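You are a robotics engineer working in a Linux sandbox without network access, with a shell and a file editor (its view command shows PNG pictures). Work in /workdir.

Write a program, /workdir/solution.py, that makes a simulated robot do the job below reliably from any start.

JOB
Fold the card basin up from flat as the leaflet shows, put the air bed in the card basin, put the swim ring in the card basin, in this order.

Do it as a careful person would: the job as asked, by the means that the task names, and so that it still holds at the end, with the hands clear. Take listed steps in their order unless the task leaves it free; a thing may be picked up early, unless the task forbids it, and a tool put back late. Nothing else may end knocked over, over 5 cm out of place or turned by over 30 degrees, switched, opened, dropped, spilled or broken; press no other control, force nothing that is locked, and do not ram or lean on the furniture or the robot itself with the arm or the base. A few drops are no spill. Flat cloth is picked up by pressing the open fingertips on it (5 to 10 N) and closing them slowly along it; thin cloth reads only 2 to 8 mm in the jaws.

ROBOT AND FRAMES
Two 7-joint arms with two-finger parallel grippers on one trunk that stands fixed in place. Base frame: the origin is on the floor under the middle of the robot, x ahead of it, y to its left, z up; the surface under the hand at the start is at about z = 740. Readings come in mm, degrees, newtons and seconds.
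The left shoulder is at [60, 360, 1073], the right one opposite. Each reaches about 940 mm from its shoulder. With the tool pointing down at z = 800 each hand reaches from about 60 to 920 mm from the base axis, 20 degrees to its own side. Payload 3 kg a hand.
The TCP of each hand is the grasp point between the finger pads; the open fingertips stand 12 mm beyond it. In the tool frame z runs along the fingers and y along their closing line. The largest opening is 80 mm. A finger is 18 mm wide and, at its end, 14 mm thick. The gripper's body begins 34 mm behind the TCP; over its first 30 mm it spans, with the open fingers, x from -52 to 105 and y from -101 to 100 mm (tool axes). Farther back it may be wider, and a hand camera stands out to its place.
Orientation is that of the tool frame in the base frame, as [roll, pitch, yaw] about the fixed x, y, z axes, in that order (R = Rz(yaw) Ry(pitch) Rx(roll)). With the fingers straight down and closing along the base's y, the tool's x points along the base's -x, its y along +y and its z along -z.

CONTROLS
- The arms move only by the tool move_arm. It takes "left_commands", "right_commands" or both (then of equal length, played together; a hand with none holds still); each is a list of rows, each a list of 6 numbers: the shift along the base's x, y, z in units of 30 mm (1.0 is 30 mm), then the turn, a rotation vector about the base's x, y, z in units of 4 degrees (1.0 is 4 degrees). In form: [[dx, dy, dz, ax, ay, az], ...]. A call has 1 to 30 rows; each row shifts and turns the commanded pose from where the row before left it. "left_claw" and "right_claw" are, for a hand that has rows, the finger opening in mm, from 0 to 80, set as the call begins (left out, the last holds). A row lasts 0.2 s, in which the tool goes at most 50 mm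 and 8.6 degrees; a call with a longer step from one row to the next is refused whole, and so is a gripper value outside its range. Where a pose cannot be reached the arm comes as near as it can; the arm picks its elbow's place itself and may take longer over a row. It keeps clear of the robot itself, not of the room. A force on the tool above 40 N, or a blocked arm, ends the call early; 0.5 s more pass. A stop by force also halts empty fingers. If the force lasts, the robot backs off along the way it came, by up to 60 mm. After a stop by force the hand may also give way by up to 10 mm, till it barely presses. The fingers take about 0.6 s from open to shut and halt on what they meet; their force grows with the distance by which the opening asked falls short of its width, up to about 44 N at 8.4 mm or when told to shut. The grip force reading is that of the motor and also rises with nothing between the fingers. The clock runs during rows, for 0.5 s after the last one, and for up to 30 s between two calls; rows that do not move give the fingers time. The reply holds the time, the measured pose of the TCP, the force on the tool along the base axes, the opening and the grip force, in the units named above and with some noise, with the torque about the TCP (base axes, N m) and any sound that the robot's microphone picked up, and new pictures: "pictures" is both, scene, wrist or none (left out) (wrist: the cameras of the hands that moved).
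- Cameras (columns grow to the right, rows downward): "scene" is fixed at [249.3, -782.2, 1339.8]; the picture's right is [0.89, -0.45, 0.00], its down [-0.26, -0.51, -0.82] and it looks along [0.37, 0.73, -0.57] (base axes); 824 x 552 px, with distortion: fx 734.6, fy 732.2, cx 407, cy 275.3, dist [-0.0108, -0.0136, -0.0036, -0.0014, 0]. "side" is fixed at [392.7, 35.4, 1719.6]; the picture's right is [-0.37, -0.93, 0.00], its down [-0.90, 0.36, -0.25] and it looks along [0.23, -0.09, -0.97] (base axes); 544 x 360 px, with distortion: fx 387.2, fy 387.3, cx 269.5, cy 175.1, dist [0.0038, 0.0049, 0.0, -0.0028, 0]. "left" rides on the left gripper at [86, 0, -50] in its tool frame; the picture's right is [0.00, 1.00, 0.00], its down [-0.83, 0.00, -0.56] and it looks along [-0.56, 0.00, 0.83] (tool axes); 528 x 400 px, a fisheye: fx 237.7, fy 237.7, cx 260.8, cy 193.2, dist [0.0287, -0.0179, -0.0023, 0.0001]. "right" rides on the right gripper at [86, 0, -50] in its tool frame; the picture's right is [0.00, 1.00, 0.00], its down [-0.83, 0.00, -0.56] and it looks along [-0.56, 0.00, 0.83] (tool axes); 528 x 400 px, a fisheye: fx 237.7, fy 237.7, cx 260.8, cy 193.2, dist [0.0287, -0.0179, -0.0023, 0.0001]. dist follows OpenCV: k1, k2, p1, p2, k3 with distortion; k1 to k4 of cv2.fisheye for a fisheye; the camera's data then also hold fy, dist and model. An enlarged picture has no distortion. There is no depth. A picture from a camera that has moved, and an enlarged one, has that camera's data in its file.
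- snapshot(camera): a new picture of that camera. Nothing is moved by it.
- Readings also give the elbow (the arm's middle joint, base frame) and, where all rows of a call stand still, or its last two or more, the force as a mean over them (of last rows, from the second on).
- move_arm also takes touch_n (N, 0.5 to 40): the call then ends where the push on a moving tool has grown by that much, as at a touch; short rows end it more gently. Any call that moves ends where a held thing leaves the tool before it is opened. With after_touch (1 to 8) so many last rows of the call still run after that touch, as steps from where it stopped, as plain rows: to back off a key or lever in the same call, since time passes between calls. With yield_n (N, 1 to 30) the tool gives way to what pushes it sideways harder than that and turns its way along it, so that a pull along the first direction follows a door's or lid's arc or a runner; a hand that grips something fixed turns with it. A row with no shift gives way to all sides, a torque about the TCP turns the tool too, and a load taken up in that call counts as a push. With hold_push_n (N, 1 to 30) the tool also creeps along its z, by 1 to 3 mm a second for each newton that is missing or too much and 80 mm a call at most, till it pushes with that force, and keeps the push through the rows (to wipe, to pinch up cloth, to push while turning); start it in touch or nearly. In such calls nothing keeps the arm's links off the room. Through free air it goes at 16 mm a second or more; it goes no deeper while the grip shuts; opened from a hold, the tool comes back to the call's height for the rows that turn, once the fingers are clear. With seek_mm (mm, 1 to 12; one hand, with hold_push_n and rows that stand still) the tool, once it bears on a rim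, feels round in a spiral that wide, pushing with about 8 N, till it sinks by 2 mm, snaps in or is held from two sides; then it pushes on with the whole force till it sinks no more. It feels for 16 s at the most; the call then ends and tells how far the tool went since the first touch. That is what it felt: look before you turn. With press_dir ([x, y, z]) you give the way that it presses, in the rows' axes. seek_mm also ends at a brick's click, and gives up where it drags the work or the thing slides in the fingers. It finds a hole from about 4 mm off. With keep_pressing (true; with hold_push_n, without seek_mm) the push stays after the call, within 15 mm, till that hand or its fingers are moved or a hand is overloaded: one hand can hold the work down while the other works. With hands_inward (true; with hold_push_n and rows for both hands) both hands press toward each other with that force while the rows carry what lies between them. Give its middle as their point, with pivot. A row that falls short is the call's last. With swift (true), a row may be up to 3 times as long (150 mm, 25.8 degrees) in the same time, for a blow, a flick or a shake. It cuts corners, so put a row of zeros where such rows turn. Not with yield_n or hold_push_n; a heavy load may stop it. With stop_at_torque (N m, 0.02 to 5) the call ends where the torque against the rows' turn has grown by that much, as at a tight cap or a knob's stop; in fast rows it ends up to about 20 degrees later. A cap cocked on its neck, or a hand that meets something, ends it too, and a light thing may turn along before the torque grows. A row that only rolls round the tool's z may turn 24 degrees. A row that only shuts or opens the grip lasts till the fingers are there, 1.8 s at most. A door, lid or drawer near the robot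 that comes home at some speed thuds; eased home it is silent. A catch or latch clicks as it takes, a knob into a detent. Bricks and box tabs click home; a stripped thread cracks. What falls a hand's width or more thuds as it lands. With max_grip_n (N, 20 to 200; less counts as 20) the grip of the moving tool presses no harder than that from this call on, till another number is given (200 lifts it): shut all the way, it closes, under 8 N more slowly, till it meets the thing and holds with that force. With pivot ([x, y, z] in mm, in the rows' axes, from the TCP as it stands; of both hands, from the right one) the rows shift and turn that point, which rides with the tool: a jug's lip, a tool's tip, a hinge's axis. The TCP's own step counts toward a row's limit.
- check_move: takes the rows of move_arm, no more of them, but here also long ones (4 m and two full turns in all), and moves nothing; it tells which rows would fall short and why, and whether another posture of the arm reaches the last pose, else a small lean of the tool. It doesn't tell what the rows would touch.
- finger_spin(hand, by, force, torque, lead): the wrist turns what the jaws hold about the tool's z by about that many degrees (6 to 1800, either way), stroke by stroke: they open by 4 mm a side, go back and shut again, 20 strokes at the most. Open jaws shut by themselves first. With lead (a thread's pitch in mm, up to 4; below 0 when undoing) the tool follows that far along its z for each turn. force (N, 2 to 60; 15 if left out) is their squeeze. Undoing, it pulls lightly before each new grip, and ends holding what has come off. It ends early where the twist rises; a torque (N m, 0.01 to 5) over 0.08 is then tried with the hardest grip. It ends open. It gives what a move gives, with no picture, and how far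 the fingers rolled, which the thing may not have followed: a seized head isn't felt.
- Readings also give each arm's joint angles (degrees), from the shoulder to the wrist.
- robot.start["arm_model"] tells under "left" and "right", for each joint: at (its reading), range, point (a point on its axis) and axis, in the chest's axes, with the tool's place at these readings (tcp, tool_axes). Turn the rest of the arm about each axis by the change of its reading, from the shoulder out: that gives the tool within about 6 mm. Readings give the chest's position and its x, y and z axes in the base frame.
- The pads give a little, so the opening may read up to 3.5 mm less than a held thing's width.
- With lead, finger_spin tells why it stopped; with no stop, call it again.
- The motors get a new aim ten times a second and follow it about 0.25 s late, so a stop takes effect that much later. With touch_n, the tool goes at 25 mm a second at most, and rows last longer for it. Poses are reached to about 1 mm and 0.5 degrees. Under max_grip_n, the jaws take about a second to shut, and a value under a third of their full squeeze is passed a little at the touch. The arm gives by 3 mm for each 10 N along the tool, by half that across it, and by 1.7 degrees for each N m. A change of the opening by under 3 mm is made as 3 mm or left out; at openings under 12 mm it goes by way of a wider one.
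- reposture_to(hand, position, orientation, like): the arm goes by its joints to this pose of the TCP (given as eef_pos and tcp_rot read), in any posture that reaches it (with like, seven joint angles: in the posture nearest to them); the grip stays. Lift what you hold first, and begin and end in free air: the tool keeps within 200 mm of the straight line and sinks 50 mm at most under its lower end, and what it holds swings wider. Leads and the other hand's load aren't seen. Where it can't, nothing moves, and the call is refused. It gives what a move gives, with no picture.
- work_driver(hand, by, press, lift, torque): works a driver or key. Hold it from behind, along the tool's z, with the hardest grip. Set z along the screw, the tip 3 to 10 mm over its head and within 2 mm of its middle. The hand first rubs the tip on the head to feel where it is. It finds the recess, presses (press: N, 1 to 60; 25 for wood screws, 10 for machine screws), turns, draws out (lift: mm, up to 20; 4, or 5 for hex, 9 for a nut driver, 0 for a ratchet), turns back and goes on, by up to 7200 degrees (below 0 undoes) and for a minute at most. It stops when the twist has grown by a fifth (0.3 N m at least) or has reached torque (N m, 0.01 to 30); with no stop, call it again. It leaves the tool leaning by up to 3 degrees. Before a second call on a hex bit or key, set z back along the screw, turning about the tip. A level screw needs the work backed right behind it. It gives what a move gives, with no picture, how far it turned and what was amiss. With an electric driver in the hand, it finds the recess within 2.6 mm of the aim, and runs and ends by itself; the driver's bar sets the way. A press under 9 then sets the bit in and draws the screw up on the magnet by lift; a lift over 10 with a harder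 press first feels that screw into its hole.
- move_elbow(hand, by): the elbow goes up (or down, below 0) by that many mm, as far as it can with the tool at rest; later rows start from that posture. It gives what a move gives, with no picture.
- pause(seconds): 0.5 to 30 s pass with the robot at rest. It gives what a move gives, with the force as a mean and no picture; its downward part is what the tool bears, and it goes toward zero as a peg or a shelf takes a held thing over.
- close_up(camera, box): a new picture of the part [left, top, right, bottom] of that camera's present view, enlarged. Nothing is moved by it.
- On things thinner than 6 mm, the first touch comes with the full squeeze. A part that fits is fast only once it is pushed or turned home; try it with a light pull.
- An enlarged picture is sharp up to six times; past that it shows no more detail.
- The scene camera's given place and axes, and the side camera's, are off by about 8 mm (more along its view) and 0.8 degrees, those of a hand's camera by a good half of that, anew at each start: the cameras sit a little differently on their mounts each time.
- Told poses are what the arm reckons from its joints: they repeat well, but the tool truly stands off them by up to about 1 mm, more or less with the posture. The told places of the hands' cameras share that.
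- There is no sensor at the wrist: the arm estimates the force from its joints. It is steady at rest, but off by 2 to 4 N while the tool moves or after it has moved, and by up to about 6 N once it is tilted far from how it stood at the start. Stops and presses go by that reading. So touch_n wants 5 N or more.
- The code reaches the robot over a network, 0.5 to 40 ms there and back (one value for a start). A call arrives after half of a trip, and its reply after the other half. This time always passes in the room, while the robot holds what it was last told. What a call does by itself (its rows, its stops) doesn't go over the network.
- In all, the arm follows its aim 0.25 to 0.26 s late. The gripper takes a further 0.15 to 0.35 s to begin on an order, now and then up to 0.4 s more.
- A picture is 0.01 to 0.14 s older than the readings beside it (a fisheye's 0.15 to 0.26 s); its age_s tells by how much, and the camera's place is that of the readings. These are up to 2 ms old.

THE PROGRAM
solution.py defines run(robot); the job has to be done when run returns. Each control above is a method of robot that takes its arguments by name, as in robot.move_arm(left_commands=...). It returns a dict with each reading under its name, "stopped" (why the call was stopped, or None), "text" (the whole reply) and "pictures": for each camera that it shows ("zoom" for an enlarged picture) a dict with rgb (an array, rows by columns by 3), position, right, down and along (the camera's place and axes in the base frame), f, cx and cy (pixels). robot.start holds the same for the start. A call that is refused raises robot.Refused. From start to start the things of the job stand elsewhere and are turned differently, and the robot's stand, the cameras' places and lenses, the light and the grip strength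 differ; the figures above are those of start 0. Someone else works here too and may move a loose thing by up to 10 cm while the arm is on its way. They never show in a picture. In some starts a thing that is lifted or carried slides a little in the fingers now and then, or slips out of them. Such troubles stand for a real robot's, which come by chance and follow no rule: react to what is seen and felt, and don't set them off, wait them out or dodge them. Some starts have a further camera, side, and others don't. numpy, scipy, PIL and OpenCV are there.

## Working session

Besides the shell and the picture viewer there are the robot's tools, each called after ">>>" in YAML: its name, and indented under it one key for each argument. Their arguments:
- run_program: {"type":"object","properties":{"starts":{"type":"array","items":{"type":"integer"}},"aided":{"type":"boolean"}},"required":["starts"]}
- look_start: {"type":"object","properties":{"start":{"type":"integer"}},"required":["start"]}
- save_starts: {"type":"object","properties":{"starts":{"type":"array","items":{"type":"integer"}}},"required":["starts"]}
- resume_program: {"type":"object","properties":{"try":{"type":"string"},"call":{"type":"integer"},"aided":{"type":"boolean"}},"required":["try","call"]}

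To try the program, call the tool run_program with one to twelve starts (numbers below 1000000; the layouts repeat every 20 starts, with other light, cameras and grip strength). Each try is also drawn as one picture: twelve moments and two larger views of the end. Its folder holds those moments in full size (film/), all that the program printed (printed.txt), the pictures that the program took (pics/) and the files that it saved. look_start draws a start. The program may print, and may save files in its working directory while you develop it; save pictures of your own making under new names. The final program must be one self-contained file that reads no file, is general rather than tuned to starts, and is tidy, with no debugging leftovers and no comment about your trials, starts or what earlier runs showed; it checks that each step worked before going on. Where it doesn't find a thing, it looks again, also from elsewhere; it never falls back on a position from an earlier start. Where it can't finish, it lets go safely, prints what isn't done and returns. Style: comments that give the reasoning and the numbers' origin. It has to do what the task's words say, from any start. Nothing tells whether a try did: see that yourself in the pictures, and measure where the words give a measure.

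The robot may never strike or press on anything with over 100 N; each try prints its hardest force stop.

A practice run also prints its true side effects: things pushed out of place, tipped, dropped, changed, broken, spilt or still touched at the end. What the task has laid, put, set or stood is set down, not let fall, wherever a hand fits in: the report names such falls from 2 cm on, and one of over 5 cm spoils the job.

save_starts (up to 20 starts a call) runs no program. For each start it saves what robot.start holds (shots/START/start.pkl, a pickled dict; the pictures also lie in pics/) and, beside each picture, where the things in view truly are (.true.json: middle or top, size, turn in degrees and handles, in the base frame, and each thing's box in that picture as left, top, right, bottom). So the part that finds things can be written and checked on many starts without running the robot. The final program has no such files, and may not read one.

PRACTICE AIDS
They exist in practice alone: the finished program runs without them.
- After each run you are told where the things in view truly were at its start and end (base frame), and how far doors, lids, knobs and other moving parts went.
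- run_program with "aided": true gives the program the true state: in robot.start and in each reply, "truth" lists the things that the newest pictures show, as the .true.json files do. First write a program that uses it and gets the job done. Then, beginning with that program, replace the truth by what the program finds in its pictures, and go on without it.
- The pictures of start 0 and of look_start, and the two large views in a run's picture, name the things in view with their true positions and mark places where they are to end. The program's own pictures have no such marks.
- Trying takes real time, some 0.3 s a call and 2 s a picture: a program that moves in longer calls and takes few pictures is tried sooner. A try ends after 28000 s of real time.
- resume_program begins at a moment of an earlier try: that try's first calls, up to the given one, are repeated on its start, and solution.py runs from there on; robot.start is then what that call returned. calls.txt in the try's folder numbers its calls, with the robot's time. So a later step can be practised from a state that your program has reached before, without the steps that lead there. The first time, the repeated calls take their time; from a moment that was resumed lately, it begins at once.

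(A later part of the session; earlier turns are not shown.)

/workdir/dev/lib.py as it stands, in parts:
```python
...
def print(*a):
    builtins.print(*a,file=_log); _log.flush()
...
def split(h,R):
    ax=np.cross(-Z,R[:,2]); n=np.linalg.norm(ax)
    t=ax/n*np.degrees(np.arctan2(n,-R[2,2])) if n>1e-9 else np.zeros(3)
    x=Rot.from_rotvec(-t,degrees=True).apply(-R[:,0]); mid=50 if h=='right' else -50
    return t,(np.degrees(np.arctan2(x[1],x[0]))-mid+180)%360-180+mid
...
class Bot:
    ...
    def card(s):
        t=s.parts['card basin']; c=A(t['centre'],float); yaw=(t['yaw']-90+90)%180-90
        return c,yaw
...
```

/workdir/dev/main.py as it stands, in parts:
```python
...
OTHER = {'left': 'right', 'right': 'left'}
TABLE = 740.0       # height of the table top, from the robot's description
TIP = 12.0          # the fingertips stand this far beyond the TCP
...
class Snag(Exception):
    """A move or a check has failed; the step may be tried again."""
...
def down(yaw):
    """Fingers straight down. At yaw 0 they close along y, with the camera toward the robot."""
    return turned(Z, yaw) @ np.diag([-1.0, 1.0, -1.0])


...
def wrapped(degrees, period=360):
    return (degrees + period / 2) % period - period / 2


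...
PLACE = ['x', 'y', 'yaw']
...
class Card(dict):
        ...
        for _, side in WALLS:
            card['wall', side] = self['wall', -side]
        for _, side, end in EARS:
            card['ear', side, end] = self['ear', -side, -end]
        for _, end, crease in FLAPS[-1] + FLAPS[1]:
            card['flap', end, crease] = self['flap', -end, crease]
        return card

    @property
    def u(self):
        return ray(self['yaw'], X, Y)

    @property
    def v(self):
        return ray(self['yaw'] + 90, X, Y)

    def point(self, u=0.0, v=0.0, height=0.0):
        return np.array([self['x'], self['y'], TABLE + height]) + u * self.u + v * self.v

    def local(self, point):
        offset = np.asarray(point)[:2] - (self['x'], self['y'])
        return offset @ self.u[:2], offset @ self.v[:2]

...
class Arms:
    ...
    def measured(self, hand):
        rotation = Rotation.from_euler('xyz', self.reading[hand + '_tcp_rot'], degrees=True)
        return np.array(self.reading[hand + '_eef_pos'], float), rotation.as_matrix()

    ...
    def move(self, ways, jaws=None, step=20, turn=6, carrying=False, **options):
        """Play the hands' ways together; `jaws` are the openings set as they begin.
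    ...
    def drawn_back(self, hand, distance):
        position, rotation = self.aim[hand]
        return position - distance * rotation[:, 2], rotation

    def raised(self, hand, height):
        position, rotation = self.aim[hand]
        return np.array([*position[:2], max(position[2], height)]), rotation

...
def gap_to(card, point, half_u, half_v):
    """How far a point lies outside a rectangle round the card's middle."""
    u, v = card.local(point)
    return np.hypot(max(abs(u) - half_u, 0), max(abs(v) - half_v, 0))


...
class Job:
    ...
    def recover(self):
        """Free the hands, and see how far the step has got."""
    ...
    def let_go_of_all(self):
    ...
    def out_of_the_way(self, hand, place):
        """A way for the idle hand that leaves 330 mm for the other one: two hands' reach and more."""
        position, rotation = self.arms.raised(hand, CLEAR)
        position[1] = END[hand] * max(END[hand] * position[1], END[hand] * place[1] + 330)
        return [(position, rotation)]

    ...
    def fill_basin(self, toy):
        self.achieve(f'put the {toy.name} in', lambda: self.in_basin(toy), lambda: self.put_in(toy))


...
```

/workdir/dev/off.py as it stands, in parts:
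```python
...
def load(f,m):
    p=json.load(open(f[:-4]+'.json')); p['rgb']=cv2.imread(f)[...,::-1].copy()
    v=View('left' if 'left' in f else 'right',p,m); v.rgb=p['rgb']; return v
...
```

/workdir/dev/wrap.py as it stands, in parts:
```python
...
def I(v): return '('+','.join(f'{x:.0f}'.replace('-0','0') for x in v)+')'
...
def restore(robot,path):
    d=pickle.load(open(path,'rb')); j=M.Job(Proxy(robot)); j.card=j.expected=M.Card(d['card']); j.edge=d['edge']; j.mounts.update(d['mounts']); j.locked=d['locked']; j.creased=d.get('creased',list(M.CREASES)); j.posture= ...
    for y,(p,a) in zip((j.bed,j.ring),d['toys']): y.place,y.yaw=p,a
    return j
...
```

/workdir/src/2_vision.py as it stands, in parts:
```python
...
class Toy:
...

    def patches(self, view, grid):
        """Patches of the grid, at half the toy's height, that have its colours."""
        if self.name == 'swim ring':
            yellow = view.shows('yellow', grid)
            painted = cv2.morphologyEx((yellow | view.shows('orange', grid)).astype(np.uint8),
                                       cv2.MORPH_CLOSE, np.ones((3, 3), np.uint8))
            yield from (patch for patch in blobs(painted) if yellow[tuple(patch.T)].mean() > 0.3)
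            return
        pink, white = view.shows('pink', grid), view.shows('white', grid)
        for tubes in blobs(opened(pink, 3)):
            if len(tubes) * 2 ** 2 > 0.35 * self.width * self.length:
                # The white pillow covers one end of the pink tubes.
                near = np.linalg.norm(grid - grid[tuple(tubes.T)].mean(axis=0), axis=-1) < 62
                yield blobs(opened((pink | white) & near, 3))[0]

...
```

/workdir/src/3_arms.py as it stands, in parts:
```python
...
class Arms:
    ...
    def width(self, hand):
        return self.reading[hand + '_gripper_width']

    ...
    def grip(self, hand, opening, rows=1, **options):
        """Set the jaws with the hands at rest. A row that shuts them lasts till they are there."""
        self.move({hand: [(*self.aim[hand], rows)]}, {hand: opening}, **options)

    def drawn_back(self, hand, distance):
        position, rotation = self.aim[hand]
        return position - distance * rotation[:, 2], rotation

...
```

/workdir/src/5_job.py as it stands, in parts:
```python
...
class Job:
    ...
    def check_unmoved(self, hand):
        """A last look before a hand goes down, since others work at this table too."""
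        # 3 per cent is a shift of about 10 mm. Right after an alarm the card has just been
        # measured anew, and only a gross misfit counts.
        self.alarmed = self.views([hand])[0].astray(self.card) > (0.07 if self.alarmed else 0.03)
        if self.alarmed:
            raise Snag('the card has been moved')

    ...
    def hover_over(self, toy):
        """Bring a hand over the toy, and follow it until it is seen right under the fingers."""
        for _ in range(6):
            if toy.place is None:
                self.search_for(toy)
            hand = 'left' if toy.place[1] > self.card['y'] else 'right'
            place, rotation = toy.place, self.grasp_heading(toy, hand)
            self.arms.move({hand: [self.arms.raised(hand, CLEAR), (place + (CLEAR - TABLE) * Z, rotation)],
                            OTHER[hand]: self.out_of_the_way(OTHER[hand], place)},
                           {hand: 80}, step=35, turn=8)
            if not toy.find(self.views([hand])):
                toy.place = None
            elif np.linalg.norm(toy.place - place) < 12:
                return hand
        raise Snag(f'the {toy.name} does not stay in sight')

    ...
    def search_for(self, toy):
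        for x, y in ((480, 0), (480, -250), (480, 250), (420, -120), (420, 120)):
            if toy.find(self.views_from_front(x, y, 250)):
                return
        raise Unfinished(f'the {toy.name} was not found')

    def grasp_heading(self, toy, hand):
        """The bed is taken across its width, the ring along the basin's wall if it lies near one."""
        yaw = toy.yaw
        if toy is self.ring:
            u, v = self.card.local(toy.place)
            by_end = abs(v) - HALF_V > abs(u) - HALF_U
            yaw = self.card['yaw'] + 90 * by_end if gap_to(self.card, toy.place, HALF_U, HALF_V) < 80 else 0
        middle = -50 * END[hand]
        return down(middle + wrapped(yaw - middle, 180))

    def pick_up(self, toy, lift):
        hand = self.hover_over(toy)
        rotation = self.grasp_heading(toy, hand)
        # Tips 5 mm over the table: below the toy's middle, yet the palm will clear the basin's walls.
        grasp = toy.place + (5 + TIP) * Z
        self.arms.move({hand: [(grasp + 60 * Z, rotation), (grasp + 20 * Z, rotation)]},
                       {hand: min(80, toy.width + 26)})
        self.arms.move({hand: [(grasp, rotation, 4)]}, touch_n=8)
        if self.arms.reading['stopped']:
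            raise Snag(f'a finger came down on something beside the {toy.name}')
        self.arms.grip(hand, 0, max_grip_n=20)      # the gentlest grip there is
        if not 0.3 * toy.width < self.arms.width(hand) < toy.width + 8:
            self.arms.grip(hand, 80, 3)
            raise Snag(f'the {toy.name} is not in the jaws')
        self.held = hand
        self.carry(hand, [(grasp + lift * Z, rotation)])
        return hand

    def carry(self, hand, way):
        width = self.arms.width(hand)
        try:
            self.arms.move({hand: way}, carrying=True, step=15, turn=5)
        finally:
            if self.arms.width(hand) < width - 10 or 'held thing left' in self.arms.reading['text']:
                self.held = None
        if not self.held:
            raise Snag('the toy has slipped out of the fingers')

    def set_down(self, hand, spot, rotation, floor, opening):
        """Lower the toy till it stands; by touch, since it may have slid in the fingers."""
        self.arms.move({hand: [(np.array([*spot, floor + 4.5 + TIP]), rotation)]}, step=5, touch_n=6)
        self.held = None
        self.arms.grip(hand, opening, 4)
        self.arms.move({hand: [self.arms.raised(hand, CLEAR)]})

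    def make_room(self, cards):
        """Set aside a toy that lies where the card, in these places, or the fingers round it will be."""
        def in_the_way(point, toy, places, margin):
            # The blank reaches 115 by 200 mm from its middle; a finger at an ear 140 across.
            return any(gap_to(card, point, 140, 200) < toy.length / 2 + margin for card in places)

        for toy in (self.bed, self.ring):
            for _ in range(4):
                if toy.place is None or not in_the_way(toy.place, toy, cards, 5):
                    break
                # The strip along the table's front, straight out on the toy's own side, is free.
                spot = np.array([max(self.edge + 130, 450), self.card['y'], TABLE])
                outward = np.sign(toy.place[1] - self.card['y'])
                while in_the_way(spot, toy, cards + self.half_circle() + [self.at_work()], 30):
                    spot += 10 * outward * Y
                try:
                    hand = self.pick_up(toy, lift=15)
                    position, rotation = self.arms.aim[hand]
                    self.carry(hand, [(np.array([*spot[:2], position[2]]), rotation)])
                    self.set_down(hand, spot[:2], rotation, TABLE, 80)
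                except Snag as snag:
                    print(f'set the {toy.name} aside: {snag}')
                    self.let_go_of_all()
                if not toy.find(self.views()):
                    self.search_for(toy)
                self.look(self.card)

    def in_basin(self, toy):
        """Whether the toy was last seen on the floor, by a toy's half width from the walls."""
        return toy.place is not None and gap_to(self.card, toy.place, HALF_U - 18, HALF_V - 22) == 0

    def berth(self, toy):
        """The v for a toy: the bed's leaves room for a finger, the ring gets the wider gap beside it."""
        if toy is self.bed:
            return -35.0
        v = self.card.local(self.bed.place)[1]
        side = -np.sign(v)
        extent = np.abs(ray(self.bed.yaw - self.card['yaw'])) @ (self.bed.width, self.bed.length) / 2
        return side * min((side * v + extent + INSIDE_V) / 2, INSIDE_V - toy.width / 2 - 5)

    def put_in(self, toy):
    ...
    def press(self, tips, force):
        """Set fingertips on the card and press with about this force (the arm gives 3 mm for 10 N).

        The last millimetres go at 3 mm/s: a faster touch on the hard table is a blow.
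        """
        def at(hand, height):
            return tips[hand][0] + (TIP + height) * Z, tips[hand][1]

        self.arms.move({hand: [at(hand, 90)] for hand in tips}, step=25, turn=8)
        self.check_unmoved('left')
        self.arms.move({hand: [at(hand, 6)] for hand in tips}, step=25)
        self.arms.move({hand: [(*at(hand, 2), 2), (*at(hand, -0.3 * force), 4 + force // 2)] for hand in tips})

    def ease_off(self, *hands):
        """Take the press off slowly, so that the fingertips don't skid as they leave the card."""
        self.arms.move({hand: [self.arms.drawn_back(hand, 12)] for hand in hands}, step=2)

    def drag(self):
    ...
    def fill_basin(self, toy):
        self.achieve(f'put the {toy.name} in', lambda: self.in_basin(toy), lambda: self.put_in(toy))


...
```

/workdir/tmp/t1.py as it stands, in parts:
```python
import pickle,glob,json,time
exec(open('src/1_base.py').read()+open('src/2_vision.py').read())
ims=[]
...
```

```bash
cd /workdir && sed -n '83,112p' runs/079_start38/log.txt | cut -c1-190 | sed 's/ E 0 0 0 0 R 0 0 0 L 0 0 0//'; echo; sed -n '70,74p' runs/079_start39/log.txt | cut -c1-190; echo; grep -h -B1 "ease_off" runs/07[79]*/log.txt | grep -A1 shut_on_wall | grep -v '^--' | cut -c1-150 | sed 's/s[0-9]*([^)]*)//g' | awk 'NR%2==1{a=$0;next}{print a, "||", $4,$5,($0~/>>/?"STOP":"")}' | sed 's/shut_on_wall:[0-9]*//' | cut -c1-170; cat dev/dragtest.py | head -40
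```

```text
== #94 look est (420.0,52.4,1.4) W 39 58   bed(563,-251)e(-3,0) ring(532,355)e(0,-1)
        true (420.0,52.0,2.0) W 36 58 E 1 0 0 0 R 0 0 0 L 0 0 0
#95 [167] scoop:1035 r:(327,-4,784) F(1,0,1) w80.2 s27(144,-104,47,49) 
#96 [169] press:954 l:(418,108,844) F(-1,2,0) w76.0 s29(145,-54,37,-15) r:(327,-4,784) F(0,0,2) w80.2 s27(144,-104,47,49) 
#   unmoved left 0.002
#99 [171] press:956 l:(418,107,760) F(0,2,2) w76.0 s31(140,-71,32,-4) r:(327,-5,784) F(0,0,1) w80.2 s27(144,-104,47,49) 
#100 [175] press:957 l:(419,108,754) F(-4,4,21) w76.0 s31(139,-72,32,-4) r:(327,-5,784) F(0,0,1) w80.2 s27(144,-104,47,49) 
#101 [182] scoop:1038 l:(419,108,754) F(-3,4,21) w76.0 s31(139,-72,32,-4) r:(365,-4,790) F(-2,-2,-1) w80.2 s27(140,-99,41,38) 
#102 [183] scoop:1038 l:(419,108,754) F(-3,4,21) w76.0 s31(139,-72,32,-4) r:(374,-4,793) F(-3,-1,2) w80.2 s28(139,-95,40,32) 
#103 [184] scoop:1044 l:(419,108,754) F(-3,3,20) w76.0 s31(139,-72,32,-4) r:(365,-5,789) F(-1,0,0) w60.0 s29(140,-96,40,34) 
#104 [185] scoop:1044 l:(419,108,754) F(-3,3,20) w76.0 s31(139,-72,32,-4) r:(355,-5,785) F(-1,-1,1) w40.3 s29(140,-97,40,35) 
#105 [186] scoop:1044 l:(419,108,754) F(-2,3,20) w76.0 s31(139,-72,32,-4) r:(348,-5,782) F(-1,0,2) w24.7 s29(141,-98,41,37) 
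#106 [188] scoop:1044 l:(419,108,754) F(-3,3,20) w76.0 s31(139,-72,32,-4) r:(342,-5,779) F(-1,1,1) w11.8 s29(141,-98,41,38) 
#107 [189] scoop:1046 l:(419,108,754) F(-2,3,20) w76.0 s31(139,-72,32,-4) r:(338,-5,778) F(0,-2,0) w11.8 s29(142,-98,41,38) 
#108 [190] shut_on_wall:1011 l:(419,108,754) F(-3,3,20) w76.0 s31(139,-72,32,-4) r:(339,-5,778) F(2,0,2) w1.9 s29(142,-99,41,39) 
#109 [191] ease_off:961 l:(419,108,759) F(-1,1,-1) w76.0 s31(140,-71,32,-4) r:(338,-5,778) F(0,0,3) w1.9 s29(142,-99,41,39) 
#110 [195] park:1056 l:(451,521,1001) F(-1,0,0) w76.0 s52(143,-52,70,-74) r:(338,-5,778) F(0,-1,2) w1.9 s29(142,-99,41,39) 
#111 [199] scoop:1052 r:(344,-5,780) F(0,1,4) w1.9 s30(140,-86,36,25) 
#112 [200] slide_to_work:1114 r:(342,-36,781) F(0,0,2) w1.9 s27(144,-87,33,26) 
#113 [202] let_go:776 r:(333,-37,824) F(-1,1,0) w29.6 s23(149,-75,31,19) 
#114 [203] stand_by:661 r:(334,-36,870) F(1,0,1) w29.6 s18(152,-60,30,8) 
#115 [206] stand_by:662 l:(451,254,900) F(0,3,0) w79.8 s32(151,-49,44,-40) r:(450,-148,900) F(-1,0,2) w80.2 s34(144,-50,46,-26) 
#116 [206] stand_by:665 l:(450,252,900) F(0,0,-1) w79.8 s35(151,-52,46,-38) 
#117 [207] stand_by:665 r:(450,-148,900) F(-1,0,1) w80.2 s34(144,-50,46,-26) 
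== #120 look est (420.1,19.1,0.2) W 59 58   bed(564,-251)e(-2,0) ring(531,355)e(-1,-1)
        true (421.0,18.0,0.0) W 58 58 E 1 0 0 0 R 0 0 0 L 0 0 0
#121 [210] stand_by:661 
#122 [210] stand_by:662 l:(450,218,900) F(-1,2,0) w79.8 s33(150,-50,45,-35) r:(450,-182,900) F(0,0,0) w80.2 s35(147,-51,46,-29) 
#123 [212] stand_by:665 l:(450,219,900) F(-1,-1,-2) w79.8 s48(148,-63,57,-27) 
#124 [213] stand_by:665 r:(450,-181,900) F(1,0,1) w80.2 s47(146,-62,56,-23) 

== #79 look est (471.4,52.0,1.7) W 34 58 E 0 0 0 0 R 0 0 0 L 0 0 0   bed(639,-287)e(-1,0) ring(625,300)e(-3,0)
        true (472.0,51.0,2.0) W 35 58 E 1 0 0 0 R 0 0 0 L 0 0 0
#80 [146] scoop:1035 r:(379,-5,785) F(0,0,-1) w80.0 s28(140,-106,45,42) 
#81 [148] press:954 l:(470,107,844) F(0,0,0) w76.2 s42(136,-64,49,-14) r:(379,-5,785) F(-1,0,-1) w80.0 s28(140,-106,45,42) 
#   unmoved left 0.002

#64 [107]  l:(423,100,754) F(-1,2,20) w75.8  r:(337,-6,777) F(1,0,0) w2.0   || l:(422,101,759) F(0,-1,0) 
#91 [166]  l:(413,108,754) F(-1,3,20) w75.5  r:(329,-2,777) F(3,2,0) w2.0   || l:(412,108,759) F(1,-1,-1) 
#41 [71]  l:(368,105,754) F(0,3,22) w75.9  r:(283,-4,778) F(-1,0,-1) w1.8 s-19(150,-57,1,30)  || l:(367,106,759) F(-1,0,0) 
#68 [131]  l:(366,105,754) F(0,0,23) w75.9  r:(282,-5,778) F(-2,0,0) w1.8 s-20(150,-58,0,31)  || l:(366,106,758) F(0,-1,-1) 
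#65 [110]  l:(511,111,754) F(-2,3,17) w76.0  r:(429,1,778) F(3,-1,1) w2.0   || l:(510,112,759) F(1,-1,-1) 
#92 [171]  l:(510,104,754) F(0,-1,17) w76.0  r:(426,-5,778) F(1,-2,-1) w2.0   || l:(509,105,759) F(1,0,0) 
#64 [102]  l:(416,108,754) F(0,3,22) w75.8  r:(329,0,778) F(0,1,0) w1.9   || l:(415,109,759) F(-2,0,2) 
#91 [161]  l:(412,108,754) F(-3,4,23) w75.8  r:(327,-1,778) F(2,1,1) w1.9   || l:(412,108,758) F(-1,1,1) 
#63 [101]  l:(514,104,754) F(-2,2,18) w75.9  r:(430,-5,778) F(2,-1,0) w2.0   || l:(513,105,759) F(1,-1,-1) 
#90 [160]  l:(510,103,754) F(-2,4,19) w75.9  r:(428,-7,779) F(2,0,0) w2.0   || l:(508,104,759) F(1,1,0) 
#42 [75]  l:(466,104,754) F(-1,1,19) w75.5  r:(381,-6,778) F(2,1,0) w1.9   || l:(465,104,759) F(-1,0,-2) 
#69 [134]  l:(462,104,754) F(-3,1,20) w75.5  r:(378,-4,778) F(1,2,-1) w1.9   || l:(462,106,759) F(0,-1,-2) 
#80 [128]  l:(512,107,754) F(-3,2,18) w75.7  r:(428,-1,778) F(2,0,0) w1.8   || l:(511,108,759) F(-1,-1,-2) 
#107 [186]  l:(511,107,754) F(-3,2,18) w75.7  r:(427,-3,779) F(1,-2,2) w1.8   || l:(510,107,759) F(0,0,-1) 
#63 [102]  l:(412,109,754) F(0,0,19) w76.0  r:(328,0,779) F(-1,1,-1) w1.7   || l:(412,110,759) F(2,-1,-1) 
#90 [162]  l:(410,106,754) F(-1,0,20) w76.0  r:(326,-2,778) F(2,1,-1) w1.9   || l:(410,107,758) F(0,-1,-1) 
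#57 [91]  l:(466,105,755) F(-2,0,19) w75.8  r:(379,-2,778) F(2,-1,1) w1.8   || l:(465,106,759) F(0,-1,-1) 
#84 [150]  l:(462,106,754) F(-2,1,20) w75.9  r:(377,-3,778) F(4,1,1) w1.9   || l:(460,107,759) F(0,-1,-1) 
#57 [93]  l:(412,104,753) F(-2,3,20) w76.0  r:(330,-8,779) F(0,-2,3) w1.9   || l:(411,104,759) F(-2,2,-1) 
#84 [153]  l:(408,106,754) F(-3,5,23) w76.0  r:(325,-4,778) F(4,-2,2) w1.9   || l:(408,106,754) F(-2,-1,1) STOP
#108 [190]  l:(419,108,754) F(-3,3,20) w76.0  r:(339,-5,778) F(2,0,2) w1.9   || l:(419,108,759) F(-1,1,-1) 
#42 [74]  l:(462,104,754) F(-1,3,20) w76.2  r:(380,-7,778) F(3,0,1) w1.9   || l:(462,105,759) F(0,-1,0) 
#69 [132]  l:(459,105,755) F(-1,4,19) w76.2  r:(375,-5,778) F(3,1,-1) w1.9   || l:(458,105,755) F(0,0,0) STOP
#93 [169]  l:(470,106,754) F(-2,3,20) w76.2  r:(390,-5,778) F(4,1,0) w1.9   || l:(469,107,759) F(0,0,-1) 
#64 [110]  l:(377,101,754) F(-2,5,23) w75.6  r:(288,-5,778) F(0,0,-1) w1.9 s-17(148,-64,4,36)  || l:(376,102,759) F(-1,1,0) 
#91 [168]  l:(367,107,754) F(-2,4,23) w75.6  r:(282,-2,778) F(1,0,2) w1.9 s-20(150,-56,1,29)  || l:(367,107,759) F(-2,0,-2) 
import wrap, main as M, numpy as np
from main import *
def drag(self,goal,radius=112,opening=50,force=14,lean=0,top=3,twist=0):
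    card=self.card
    line=(card['yaw']-goal['yaw'])/2-card['yaw']
    d=np.array([goal['x']-card['x'],goal['y']-card['y'],0]); d/=np.linalg.norm(d)
    def tips(place,height):
        heading=place['yaw']+line; out={}
        for hand in HANDS:
            R=across(hand,heading+twist*END[hand]); ax=R[:,1]   # lean about the closing line only
            R=turned(ax,lean*np.sign(np.cross(Z,d)@ax))@R
            out[hand]=(place.point(height=height)+radius*END[hand]*ray(heading+90,X,Y),R)
        return out
    self.arms.move({hand:[pose] for hand,pose in tips(card,140).items()},dict.fromkeys(HANDS,opening),step=30,turn=8)
    self.press(tips(card,2+9*abs(np.sin(np.radians(lean)))*0.7),force)
    distance=max(np.linalg.norm(tips(goal,0)[h][0]-tips(card,0)[h][0]) for h in HANDS)
    travel=np.cumsum(np.minimum(top,0.5+np.arange(400)%30/4))
    places=[part_way(card,goal,g/distance) for g in travel[travel<distance]]+[goal]
    height=self.arms.aim['left'][0][2]-TABLE
    self.arms.move({h:[(*tips(p,height)[h],1) for p in places] for h in HANDS})
    self.ease_off(*HANDS)
def series(robot,state,variants,goals):
    j=wrap.restore(robot,state)
    def T(): j.robot.snapshot(camera='left'); return wrap.true_card(j.robot,j.card)
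    j.check_unmoved=lambda h:None
    for v in variants:
        for goal in goals:
            g=j.card.changed(dict(zip(M.PLACE,map(float,goal)))); c0=j.card; msg='ok'
            try: drag(j,g,**v)
            except M.Snag as e: msg=str(e)[11:30]+str(e)[-0:][70:82]
            j.arms.move({h:[j.arms.raised(h,880)] for h in M.HANDS},step=30)
            t=T(); j.card=j.card.changed({k:t[k] for k in M.PLACE})
            wrap.log('GAIN',v,[f"{g[k]-c0[k]:.0f}>{t[k]-c0[k]:.0f}" for k in M.PLACE],msg)
```

```bash
cd /workdir && ls runs/079_start38/*.pkl | head -8 && cat > solution.py <<'E'
import sys; sys.path.insert(0,'/workdir/dev'); import wrap, main as M, numpy as np, re, glob
from main import *
def run(robot):
    st=[f for f in sorted(glob.glob('/workdir/runs/079_start38/state_*.pkl')) if int(f[-7:-4])<=84][-1]
    j=wrap.restore(robot,st); a=j.arms
    rng=np.random.default_rng(0)
    p0,R=a.aim['left']; p0=p0.copy(); out={}
    a.aim['left']=(np.array([*p0[:2],TABLE+2+TIP-6.6]),R)
    a.aim['left']=a.measured('left')
    try: a.move({'left':[a.drawn_back('left',14)]},step=6)
    except Snag as e: print('first',e)
    for n in range(18):
        for step in (1,2,6,20):
            xy=p0[:2]+rng.uniform(-8,8,2)
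            at=lambda h:(np.array([*xy,TABLE+2+TIP+h]),R)
            ph='press'
            try:
                a.move({'left':[at(6),(*at(2),2),(*at(-6.6),12)]})
                ph='side'
                d=rng.uniform(-0.5,0.5,3)*(1,1,0)
                a.move({'left':[(a.aim['left'][0]+d,R,2)]})
                ph='lift'
                a.move({'left':[a.drawn_back('left',12)]},step=step)
                out.setdefault(step,[]).append(0)
            except Snag as e:
                out.setdefault(step,[]).append(ph+re.search(r'at (\d+) N',str(e)).group(1))
                a.move({'left':[a.raised('left',TABLE+2+TIP+6)]})
    for k,v in out.items(): print(k,v)
E
```

```text
runs/079_start38/state_011.pkl
runs/079_start38/state_027.pkl
runs/079_start38/state_043.pkl
runs/079_start38/state_070.pkl
runs/079_start38/state_094.pkl
runs/079_start38/state_120.pkl
runs/079_start38/state_127.pkl
runs/079_start38/state_145.pkl
```

>>> resume_program:
  try: "079_start38"
  call: 84
  aided: true

```text
start 38: the program ran to its end; ended at 582 s after 219 calls; force stops 6, the hardest at 41 N; side effects: card pool front is still touched; picture: runs/080_start38/film.png
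truly, at the start (base frame, mm): card basin middle [506.0, -2.0, 741.0], turned 129.0 degrees; air bed middle [566.0, -251.0, 749.0], turned 140.0 degrees; card basin top [503.0, -5.0, 742.0], turned 129.0 degrees; swim ring middle [532.0, 356.0, 749.0], turned -103.0 degrees; card basin right front ear middle [495.0, 155.0, 741.0], turned to 0.0 degrees (shut 90.0, open 0.0); card basin left back ear middle [518.0, -159.0, 741.0], turned to 0.0 degrees (shut 90.0, open 0.0); card basin left outer wall middle [586.0, -98.0, 741.0], turned to 0.0 degrees (shut 90.0, open 0.0); card basin left wall top middle [602.0, -118.0, 741.0], turned to 0.0 degrees (shut 90.0, open 0.0); card basin left inner wall middle [618.0, -138.0, 741.0], turned to 0.0 degrees (shut 90.0, open 0.0); card basin back wall middle [435.0, -61.0, 741.0], turned to 0.0 degrees (shut 90.0, open 0.0); card basin front wall middle [578.0, 56.0, 741.0], turned to 0.0 degrees (shut 90.0, open 0.0); card basin right inner wall middle [395.0, 133.0, 741.0], turned to 0.0 degrees (shut 90.0, open 0.0); card basin right wall top middle [411.0, 114.0, 741.0], turned to 0.0 degrees (shut 90.0, open 0.0); card basin left front ear middle [658.0, -44.0, 741.0], turned to 0.0 degrees (shut 90.0, open 0.0); card basin right outer wall middle [427.0, 94.0, 741.0], turned to 0.0 degrees (shut 90.0, open 0.0); card basin right back ear middle [355.0, 40.0, 741.0], turned to 0.0 degrees (shut 90.0, open 0.0)
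truly, at the end (base frame, mm): card basin middle [408.0, 49.0, 741.0], turned -90.0 degrees; air bed middle [566.0, -251.0, 749.0], turned 140.0 degrees; card basin top [412.0, 49.0, 742.0], turned -90.0 degrees; swim ring middle [532.0, 356.0, 749.0], turned -103.0 degrees; card basin front wall middle [330.0, 49.0, 764.0], turned to 67.0 degrees (shut 90.0, open 0.0); card basin left outer wall middle [408.0, 174.0, 741.0], turned to 0.1 degrees (shut 90.0, open 0.0); card basin right front ear middle [332.0, -79.0, 762.0], turned to 1.1 degrees (shut 90.0, open 0.0); card basin left wall top middle [408.0, 200.0, 741.0], turned to 0.2 degrees (shut 90.0, open 0.0); card basin back wall middle [490.0, 49.0, 761.0], turned to 56.6 degrees (shut 90.0, open 0.0); card basin left back ear middle [489.0, 178.0, 760.0], turned to 0.4 degrees (shut 90.0, open 0.0); card basin left front ear middle [331.0, 178.0, 762.0], turned to 0.0 degrees (shut 90.0, open 0.0); card basin left inner wall middle [408.0, 225.0, 742.0], turned to -0.0 degrees (shut 90.0, open 0.0); card basin right outer wall middle [408.0, -75.0, 741.0], turned to 0.1 degrees (shut 90.0, open 0.0); card basin right wall top middle [408.0, -101.0, 741.0], turned to 0.1 degrees (shut 90.0, open 0.0); card basin right inner wall middle [408.0, -126.0, 742.0], turned to -0.0 degrees (shut 90.0, open 0.0); card basin right back ear middle [489.0, -79.0, 759.0], turned to 0.0 degrees (shut 90.0, open 0.0)
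truly, parts that move: card basin right front ear turns from 90 (shut) to 0 (open) degrees: 0 at the start, 0 to 1.3 on the way, 1.1 at the end; card basin left back ear turns from 90 (shut) to 0 (open) degrees: 0 at the start, 0 to 0.5 on the way, 0.4 at the end; card basin left outer wall turns from 90 (shut) to 0 (open) degrees: 0 at the start, 0 to 0.1 on the way, 0.1 at the end; card basin left wall top turns from 90 (shut) to 0 (open) degrees: 0 at the start, 0 to 0.2 on the way, 0.2 at the end; card basin left inner wall turns from 90 (shut) to 0 (open) degrees: 0 at the start, 0 to 0 on the way, -0 at the end; card basin back wall turns from 90 (shut) to 0 (open) degrees: 0 at the start, 0 to 78.3 on the way, 56.6 at the end; card basin front wall turns from 90 (shut) to 0 (open) degrees: 0 at the start, 0 to 67.5 on the way, 67 at the end; card basin right inner wall turns from 90 (shut) to 0 (open) degrees: 0 at the start, 0 to 0 on the way, -0 at the end
1 ['press41', 0, 0, 0, 0, 0, 0, 0, 0, 0, 0, 0, 0, 0, 0, 0, 0, 0]
2 [0, 0, 0, 0, 'lift40', 0, 0, 0, 0, 0, 'lift40', 0, 0, 0, 0, 0, 0, 0]
6 [0, 0, 0, 0, 0, 0, 0, 0, 0, 0, 0, 0, 0, 0, 0, 0, 0, 0]
20 [0, 0, 0, 0, 0, 0, 0, 'lift40', 'lift40', 0, 0, 'press40', 0, 0, 0, 0, 0, 0]
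```

```bash
cd /workdir && python3 - <<'E'
import re
p='src/3_arms.py'; s=open(p).read()
s=s.replace('''    def drawn_back(self, hand, distance):
''','''    def feel_down(self, hand, position, rotation, touch):
        """Go to this pose unless something is met on the way. False if something is.

        The force is only estimated and can give a false touch; a true one repeats.
        """
        for _ in range(2):
            self.move({hand: [(position, rotation)]}, step=5, touch_n=touch)
            if not self.reading['stopped']:
                return True
        return False

    def drawn_back(self, hand, distance):
''')
open(p,'w').write(s)

p='src/5_job.py'; s=open(p).read()
a=s.index("    def grasp_heading(self, toy, hand):"); b=s.index("    def carry(self, hand, way):")
s=s[:a]+'''    def heading(self, hand, yaw):
        """Fingers down at this yaw or half a turn from it, whichever suits the wrist."""
        middle = -50 * END[hand]
        return down(middle + wrapped(yaw - middle, 180))

    def along_wall(self, hand, toy):
        """Fingers down and closing along the wall that is nearest to the toy."""
        u, v = self.card.local(toy.place)
        return self.heading(hand, self.card['yaw'] + 90 * (abs(v) - HALF_V > abs(u) - HALF_U))

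    def grasp_heading(self, hand, toy):
        """The bed is taken across its width, the ring along a wall if it lies near one."""
        if toy is self.bed:
            return self.heading(hand, toy.yaw)
        return self.along_wall(hand, toy) if gap_to(self.card, toy.place, HALF_U, HALF_V) < 80 else down(0)

    def is_hemmed_in(self, hand, toy):
        """Whether a finger, 12 mm from its middle to a corner, would come within 4 mm of the basin."""
        finger = (toy.opening + FINGER) / 2 * self.grasp_heading(hand, toy)[:, 1]
        return min(gap_to(self.card, toy.place + side * finger, HALF_U, HALF_V) for side in (-1, 1)) < 16

    def draw_clear(self, hand, toy):
        """Press lightly on the toy and slide it to 75 mm beyond the basin's end."""
        rotation, (u, v) = self.along_wall(hand, toy), self.card.local(toy.place)
        self.arms.move({hand: [(toy.place + (60 + TIP) * Z, rotation)]}, {hand: 14}, turn=8)
        self.arms.feel_down(hand, toy.place + (8 + TIP) * Z, rotation, 6)
        height = self.arms.aim[hand][0][2] - TABLE - 1.5    # the arm gives that much for 5 N
        self.arms.move({hand: [(toy.place + height * Z, rotation, 3),
                               (self.card.point(u, np.sign(v) * (HALF_V + 75), height), rotation)]}, step=4)
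        self.ease_off(hand)

    def pick_up(self, hand, toy, lift):
        rotation = self.grasp_heading(hand, toy)
        # Tips 5 mm over the table: below the toy's middle, yet the palm will clear the basin's walls.
        grasp = toy.place + (5 + TIP) * Z
        self.arms.move({hand: [(grasp + 55 * Z, rotation)]}, {hand: toy.opening})
        if not self.arms.feel_down(hand, grasp, rotation, 8):
            raise Snag(f'a finger was stopped on its way down to the {toy.name}')
        self.arms.grip(hand, 0, max_grip_n=20)      # the gentlest grip there is
        if not 0.3 * toy.width < self.arms.width(hand) < toy.width + 8:
            self.arms.grip(hand, toy.opening, 3)
            raise Snag(f'the {toy.name} is not in the jaws')
        self.held = hand
        self.carry(hand, [(grasp + lift * Z, rotation)])

'''+s[b:]
s=s.replace("place, rotation = toy.place, self.grasp_heading(toy, hand)","place, rotation = toy.place, self.grasp_heading(hand, toy)")
s=s.replace("""        self.arms.move({hand: [(np.array([*spot, floor + 4.5 + TIP]), rotation)]}, step=5, touch_n=6)
""","""        self.arms.feel_down(hand, np.array([*spot, floor + 4.5 + TIP]), rotation, 6)
""")
s=s.replace("""                    hand = self.pick_up(toy, lift=15)
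""","""                    hand = self.hover_over(toy)
                    self.pick_up(hand, toy, lift=15)
""")
s=s.replace("""        if toy.place is None:
            self.search_for(toy)
            return
        berth = self.berth(toy)
        hand = self.pick_up(toy, lift=70)   # clears the 49 mm walls even if the toy droops
""","""        hand = self.hover_over(toy)
        if self.in_basin(toy):
            return
        if self.is_hemmed_in(hand, toy):
            self.draw_clear(hand, toy)
            return
        berth = self.berth(toy)
        self.pick_up(hand, toy, lift=70)    # clears the 49 mm walls even if the toy droops
""")
s=s.replace("""        side = -np.sign(v)
""","""        side = 1 if v < 0 else -1
""")
s=s.replace("""lambda: self.in_basin(toy), lambda: self.put_in(toy))""","""lambda: self.in_basin(toy), lambda: self.put_in(toy), tries=8)""")
s=s.replace("""        self.arms.move({hand: [(*at(hand, 2), 2), (*at(hand, -0.3 * force), 4 + force // 2)] for hand in tips})
""","""        self.arms.move({hand: [(*at(hand, 2), 2), (*at(hand, -0.3 * force), 4 + force // 2)] for hand in tips})
        self.check_unmoved('left')
""")
s=s.replace("""        self.arms.move({hand: [self.arms.drawn_back(hand, 12)] for hand in hands}, step=2)
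""","""        way = {hand: [self.arms.drawn_back(hand, 12)] for hand in hands}
        try:
            self.arms.move(way, step=2)
        except Snag:
            self.arms.move(way, step=2)     # a jolt at the parting spoils nothing: go on
""")
open(p,'w').write(s)

p='src/2_vision.py'; s=open(p).read()
s=s.replace('''    def patches(self, view, grid):
''','''    @property
    def opening(self):
        """13 mm to spare on either side."""
        return self.width + 26

    def patches(self, view, grid):
''')
open(p,'w').write(s)
E
./mk dev && ls runs/079_start36/*.pkl | tail -5 && tail -42 runs/079_start36/log.txt | grep -E "==" | cut -c1-170
```

```text
runs/079_start36/state_265.pkl
runs/079_start36/state_294.pkl
runs/079_start36/state_319.pkl
runs/079_start36/state_344.pkl
runs/079_start36/state_369.pkl
== #319 look est (422.8,17.4,-5.1) W 90 90 E 90 90 90 90 R 90 90 90 L 90 90 90   bed(460,-328)e(-3,1) ring(533,340)e(1,-3)
== #344 look est (422.6,18.0,-5.0) W 90 90 E 90 90 90 90 R 90 90 90 L 90 90 90   bed(419,-12)e(-2,7) ring(533,340)e(1,-3)
== #369 look est (422.6,17.4,-5.2) W 90 90 E 90 90 90 90 R 90 90 90 L 90 90 90   bed(419,-11)e(-2,8) ring(427,62)e(0,2)
```

```bash
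cd /workdir && cat > dev/sliptest.py <<'E'
import wrap, main as M, numpy as np
from main import *
def tr(j,toy):
    q=j.robot.truth[toy.name]; u,v=j.card.local(np.array(q['centre'])); return f"u{u:.0f} v{v:.0f} z{q['centre'][2]-TABLE:.0f} yaw{wrapped(q['yaw']-j.card['yaw'],180):.0f}"
def drop_at(j,toy,u,v,yaw):
    """pick the toy, let it fall at this place of the card's frame"""
    hand=j.hover_over(toy); j.pick_up(hand,toy,70)
    R=j.heading(hand,j.card['yaw']+yaw); spot=j.card.point(u,v,j.arms.aim[hand][0][2]-TABLE)
    j.arms.move({OTHER[hand]:j.out_of_the_way(OTHER[hand],spot)},step=35)
    old=toy.place.copy()
    j.carry(hand,[(spot,R)]); j.arms.grip(hand,70,3); j.arms.grip(hand,0); j.held=None
    j.expected=j.card; j.recover(); 
def series(robot,state,name,cases):
    j=wrap.restore(robot,state); toy=getattr(j,name)
    for c in cases:
        try:
            drop_at(j,toy,*c); a=tr(j,toy); n=j.robot.n
            j.fill_basin(toy); print(c,'fell at',a,'-> ends',tr(j,toy),'calls',j.robot.n-n,'basin',wrap.I([j.card[k] for k in PLACE]))
        except (Snag,Unfinished) as e:
            print(c,'FAILED',e,tr(j,toy)); j.let_go_of_all(); return
E
cat > solution.py <<'E'
import sys; sys.path.insert(0,'/workdir/dev'); import sliptest as S
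def run(robot):
    S.series(robot,'/workdir/runs/079_start36/state_319.pkl','bed',[(0,-128,0),(20,-112,20),(30,-145,70),(93,-40,90),(10,-100,0),(0,-104,90),(50,-85,135)])
E
```

```text
(no output)
```

>>> resume_program:
  try: "079_start36"
  call: 319
  aided: true

```text
start 36: the program ran to its end; ended at 744 s after 128 calls; force stops 1, the hardest at 40 N; side effects: foam bed was dropped, not set down; air bed was let fall 6 cm into its place; picture: runs/081_start36/film.png
truly, at the start (base frame, mm): card basin middle [576.0, -58.0, 741.0], turned -84.0 degrees; air bed middle [497.0, -294.0, 749.0], turned -83.0 degrees; card basin top [580.0, -58.0, 742.0], turned -84.0 degrees; swim ring middle [532.0, 343.0, 749.0], turned -87.0 degrees; card basin left inner wall middle [557.0, 116.0, 741.0], turned to 0.0 degrees (shut 90.0, open 0.0); card basin right front ear middle [501.0, -196.0, 741.0], turned to 0.0 degrees (shut 90.0, open 0.0); card basin left wall top middle [559.0, 91.0, 741.0], turned to 0.0 degrees (shut 90.0, open 0.0); card basin left outer wall middle [562.0, 65.0, 741.0], turned to 0.0 degrees (shut 90.0, open 0.0); card basin left front ear middle [472.0, 59.0, 741.0], turned to 0.0 degrees (shut 90.0, open 0.0); card basin right wall top middle [593.0, -208.0, 741.0], turned to 0.0 degrees (shut 90.0, open 0.0); card basin right outer wall middle [590.0, -182.0, 741.0], turned to 0.0 degrees (shut 90.0, open 0.0); card basin right inner wall middle [596.0, -233.0, 741.0], turned to 0.0 degrees (shut 90.0, open 0.0); card basin left back ear middle [652.0, 80.0, 741.0], turned to 0.0 degrees (shut 90.0, open 0.0); card basin front wall middle [485.0, -69.0, 741.0], turned to 0.0 degrees (shut 90.0, open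 0.0); card basin right back ear middle [681.0, -176.0, 741.0], turned to 0.0 degrees (shut 90.0, open 0.0); card basin back wall middle [668.0, -48.0, 741.0], turned to -0.0 degrees (shut 90.0, open 0.0)
truly, at the end (base frame, mm): card basin middle [422.0, 17.0, 741.0], turned 85.0 degrees; air bed middle [447.0, -114.0, 760.0], turned -1.0 degrees; card basin top [418.0, 17.0, 742.0], turned 85.0 degrees; swim ring middle [532.0, 343.0, 749.0], turned -87.0 degrees; card basin left wall top middle [414.0, -82.0, 788.0], turned to 89.5 degrees (shut 90.0, open 0.0); card basin left front ear middle [453.0, -84.0, 763.0], turned to 89.6 degrees (shut 90.0, open 0.0); card basin left outer wall middle [414.0, -84.0, 765.0], turned to 89.4 degrees (shut 90.0, open 0.0); card basin left inner wall middle [415.0, -79.0, 765.0], turned to 90.2 degrees (shut 90.0, open 0.0); card basin left back ear middle [376.0, -78.0, 763.0], turned to 89.6 degrees (shut 90.0, open 0.0); card basin front wall middle [491.0, 11.0, 765.0], turned to 89.2 degrees (shut 90.0, open 0.0); card basin back wall middle [354.0, 22.0, 765.0], turned to 89.2 degrees (shut 90.0, open 0.0); card basin right wall top middle [430.0, 115.0, 788.0], turned to 89.2 degrees (shut 90.0, open 0.0); card basin right front ear middle [469.0, 112.0, 763.0], turned to 89.6 degrees (shut 90.0, open 0.0); card basin right inner wall middle [430.0, 113.0, 765.0], turned to 91.3 degrees (shut 90.0, open 0.0); card basin right outer wall middle [430.0, 118.0, 765.0], turned to 89.5 degrees (shut 90.0, open 0.0); card basin right back ear middle [392.0, 118.0, 763.0], turned to 89.6 degrees (shut 90.0, open 0.0)
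truly, parts that move: card basin left inner wall turns from 90 (shut) to 0 (open) degrees: 0 at the start, 0 to 104 on the way, 90.2 at the end; card basin right front ear turns from 90 (shut) to 0 (open) degrees: 0 at the start, -8.9 to 152.9 on the way, 89.6 at the end; card basin left wall top turns from 90 (shut) to 0 (open) degrees: 0 at the start, 0 to 104.1 on the way, 89.5 at the end; card basin left outer wall turns from 90 (shut) to 0 (open) degrees: 0 at the start, 0 to 90.5 on the way, 89.4 at the end; card basin left front ear turns from 90 (shut) to 0 (open) degrees: 0 at the start, -8.9 to 152.2 on the way, 89.6 at the end; card basin right wall top turns from 90 (shut) to 0 (open) degrees: 0 at the start, 0 to 103.7 on the way, 89.2 at the end; card basin right outer wall turns from 90 (shut) to 0 (open) degrees: 0 at the start, 0 to 90.5 on the way, 89.5 at the end; card basin right inner wall turns from 90 (shut) to 0 (open) degrees: 0 at the start, 0 to 107 on the way, 91.3 at the end
(0, -128, 0) fell at u0 v-128 z9 yaw-90 -> ends u1 v-34 z11 yaw-90 calls 40 basin (423,17,-5)
(20, -112, 20) fell at u36 v-129 z20 yaw4 -> ends u36 v-129 z20 yaw4 calls 0 basin (423,18,-5)
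(30, -145, 70) FAILED the air bed does not stay in sight u36 v-129 z20 yaw4
```

```bash
cd /workdir && ls runs/081_start36/pics | grep png | tail -8; ls runs/081_start36/film | tail -4; grep -E ">>|!!" runs/081_start36/log.txt | cut -c1-200; python3 - <<'E'
import glob,json
for f in sorted(glob.glob('/workdir/shots/0/pics/*scene*.true.json'))[:1]:
    d=json.load(open(f)); d=d if isinstance(d,list) else d.get('things',d)
    for t in d:
        if t['name'] in('air bed','swim ring','card basin leaflet'): print(t)
from PIL import Image
fs=sorted(glob.glob('/workdir/runs/081_start36/pics/*.png'))[-6:]
ims=[Image.open(f) for f in fs]; W,H=ims[0].size
o=Image.new('RGB',(3*W,2*H))
for i,m in enumerate(ims): o.paste(m,(i%3*W,i//3*H))
o.save('/workdir/tmp/v.png'); print([f.split('/')[-1] for f in fs])
E
```

```text
483_left.png
484_right.png
487_right.png
490_left.png
491_right.png
494_left.png
495_right.png
498_right.png
08_414s.png
09_516s.png
10_671s.png
11_744s.png
#24 [617] feel_down:512 r:(411,-106,768) F(0,1,0) w13.7 s41(140,-78,41,2) >> stopped in row 11 (right hand): the force on the tool passed its limit at 40 N (the readings are from after the stop); the 
#25 [618] feel_down:512 r:(411,-106,768) F(0,0,1) w13.7 s41(140,-78,41,2) >> stopped in row 2 (right hand): the force on the tool changed by as much as was asked; the commanded pose now lies on the ro
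!! (0, -128, 0) fell at u0 v-128 z9 yaw-90 -> ends u1 v-34 z11 yaw-90 calls 40 basin (423,17,-5)
!! (20, -112, 20) fell at u36 v-129 z20 yaw4 -> ends u36 v-129 z20 yaw4 calls 0 basin (423,18,-5)
!! (30, -145, 70) FAILED the air bed does not stay in sight u36 v-129 z20 yaw4
{'name': 'air bed', 'centre': [637.0, -419.0, 749.0], 'size': [40.0, 82.0, 18.0], 'yaw': 126.0, 'tilt': 0, 'foot_top_z': [740.0, 758.0], 'box': [568, 430, 626, 501]}
{'name': 'swim ring', 'centre': [621.0, 143.0, 749.0], 'size': [54.0, 54.0, 18.0], 'yaw': -82.0, 'tilt': 0, 'foot_top_z': [740.0, 758.0], 'box': [343, 211, 378, 234]}
['487_right.png', '490_left.png', '491_right.png', '494_left.png', '495_right.png', '498_right.png']
```

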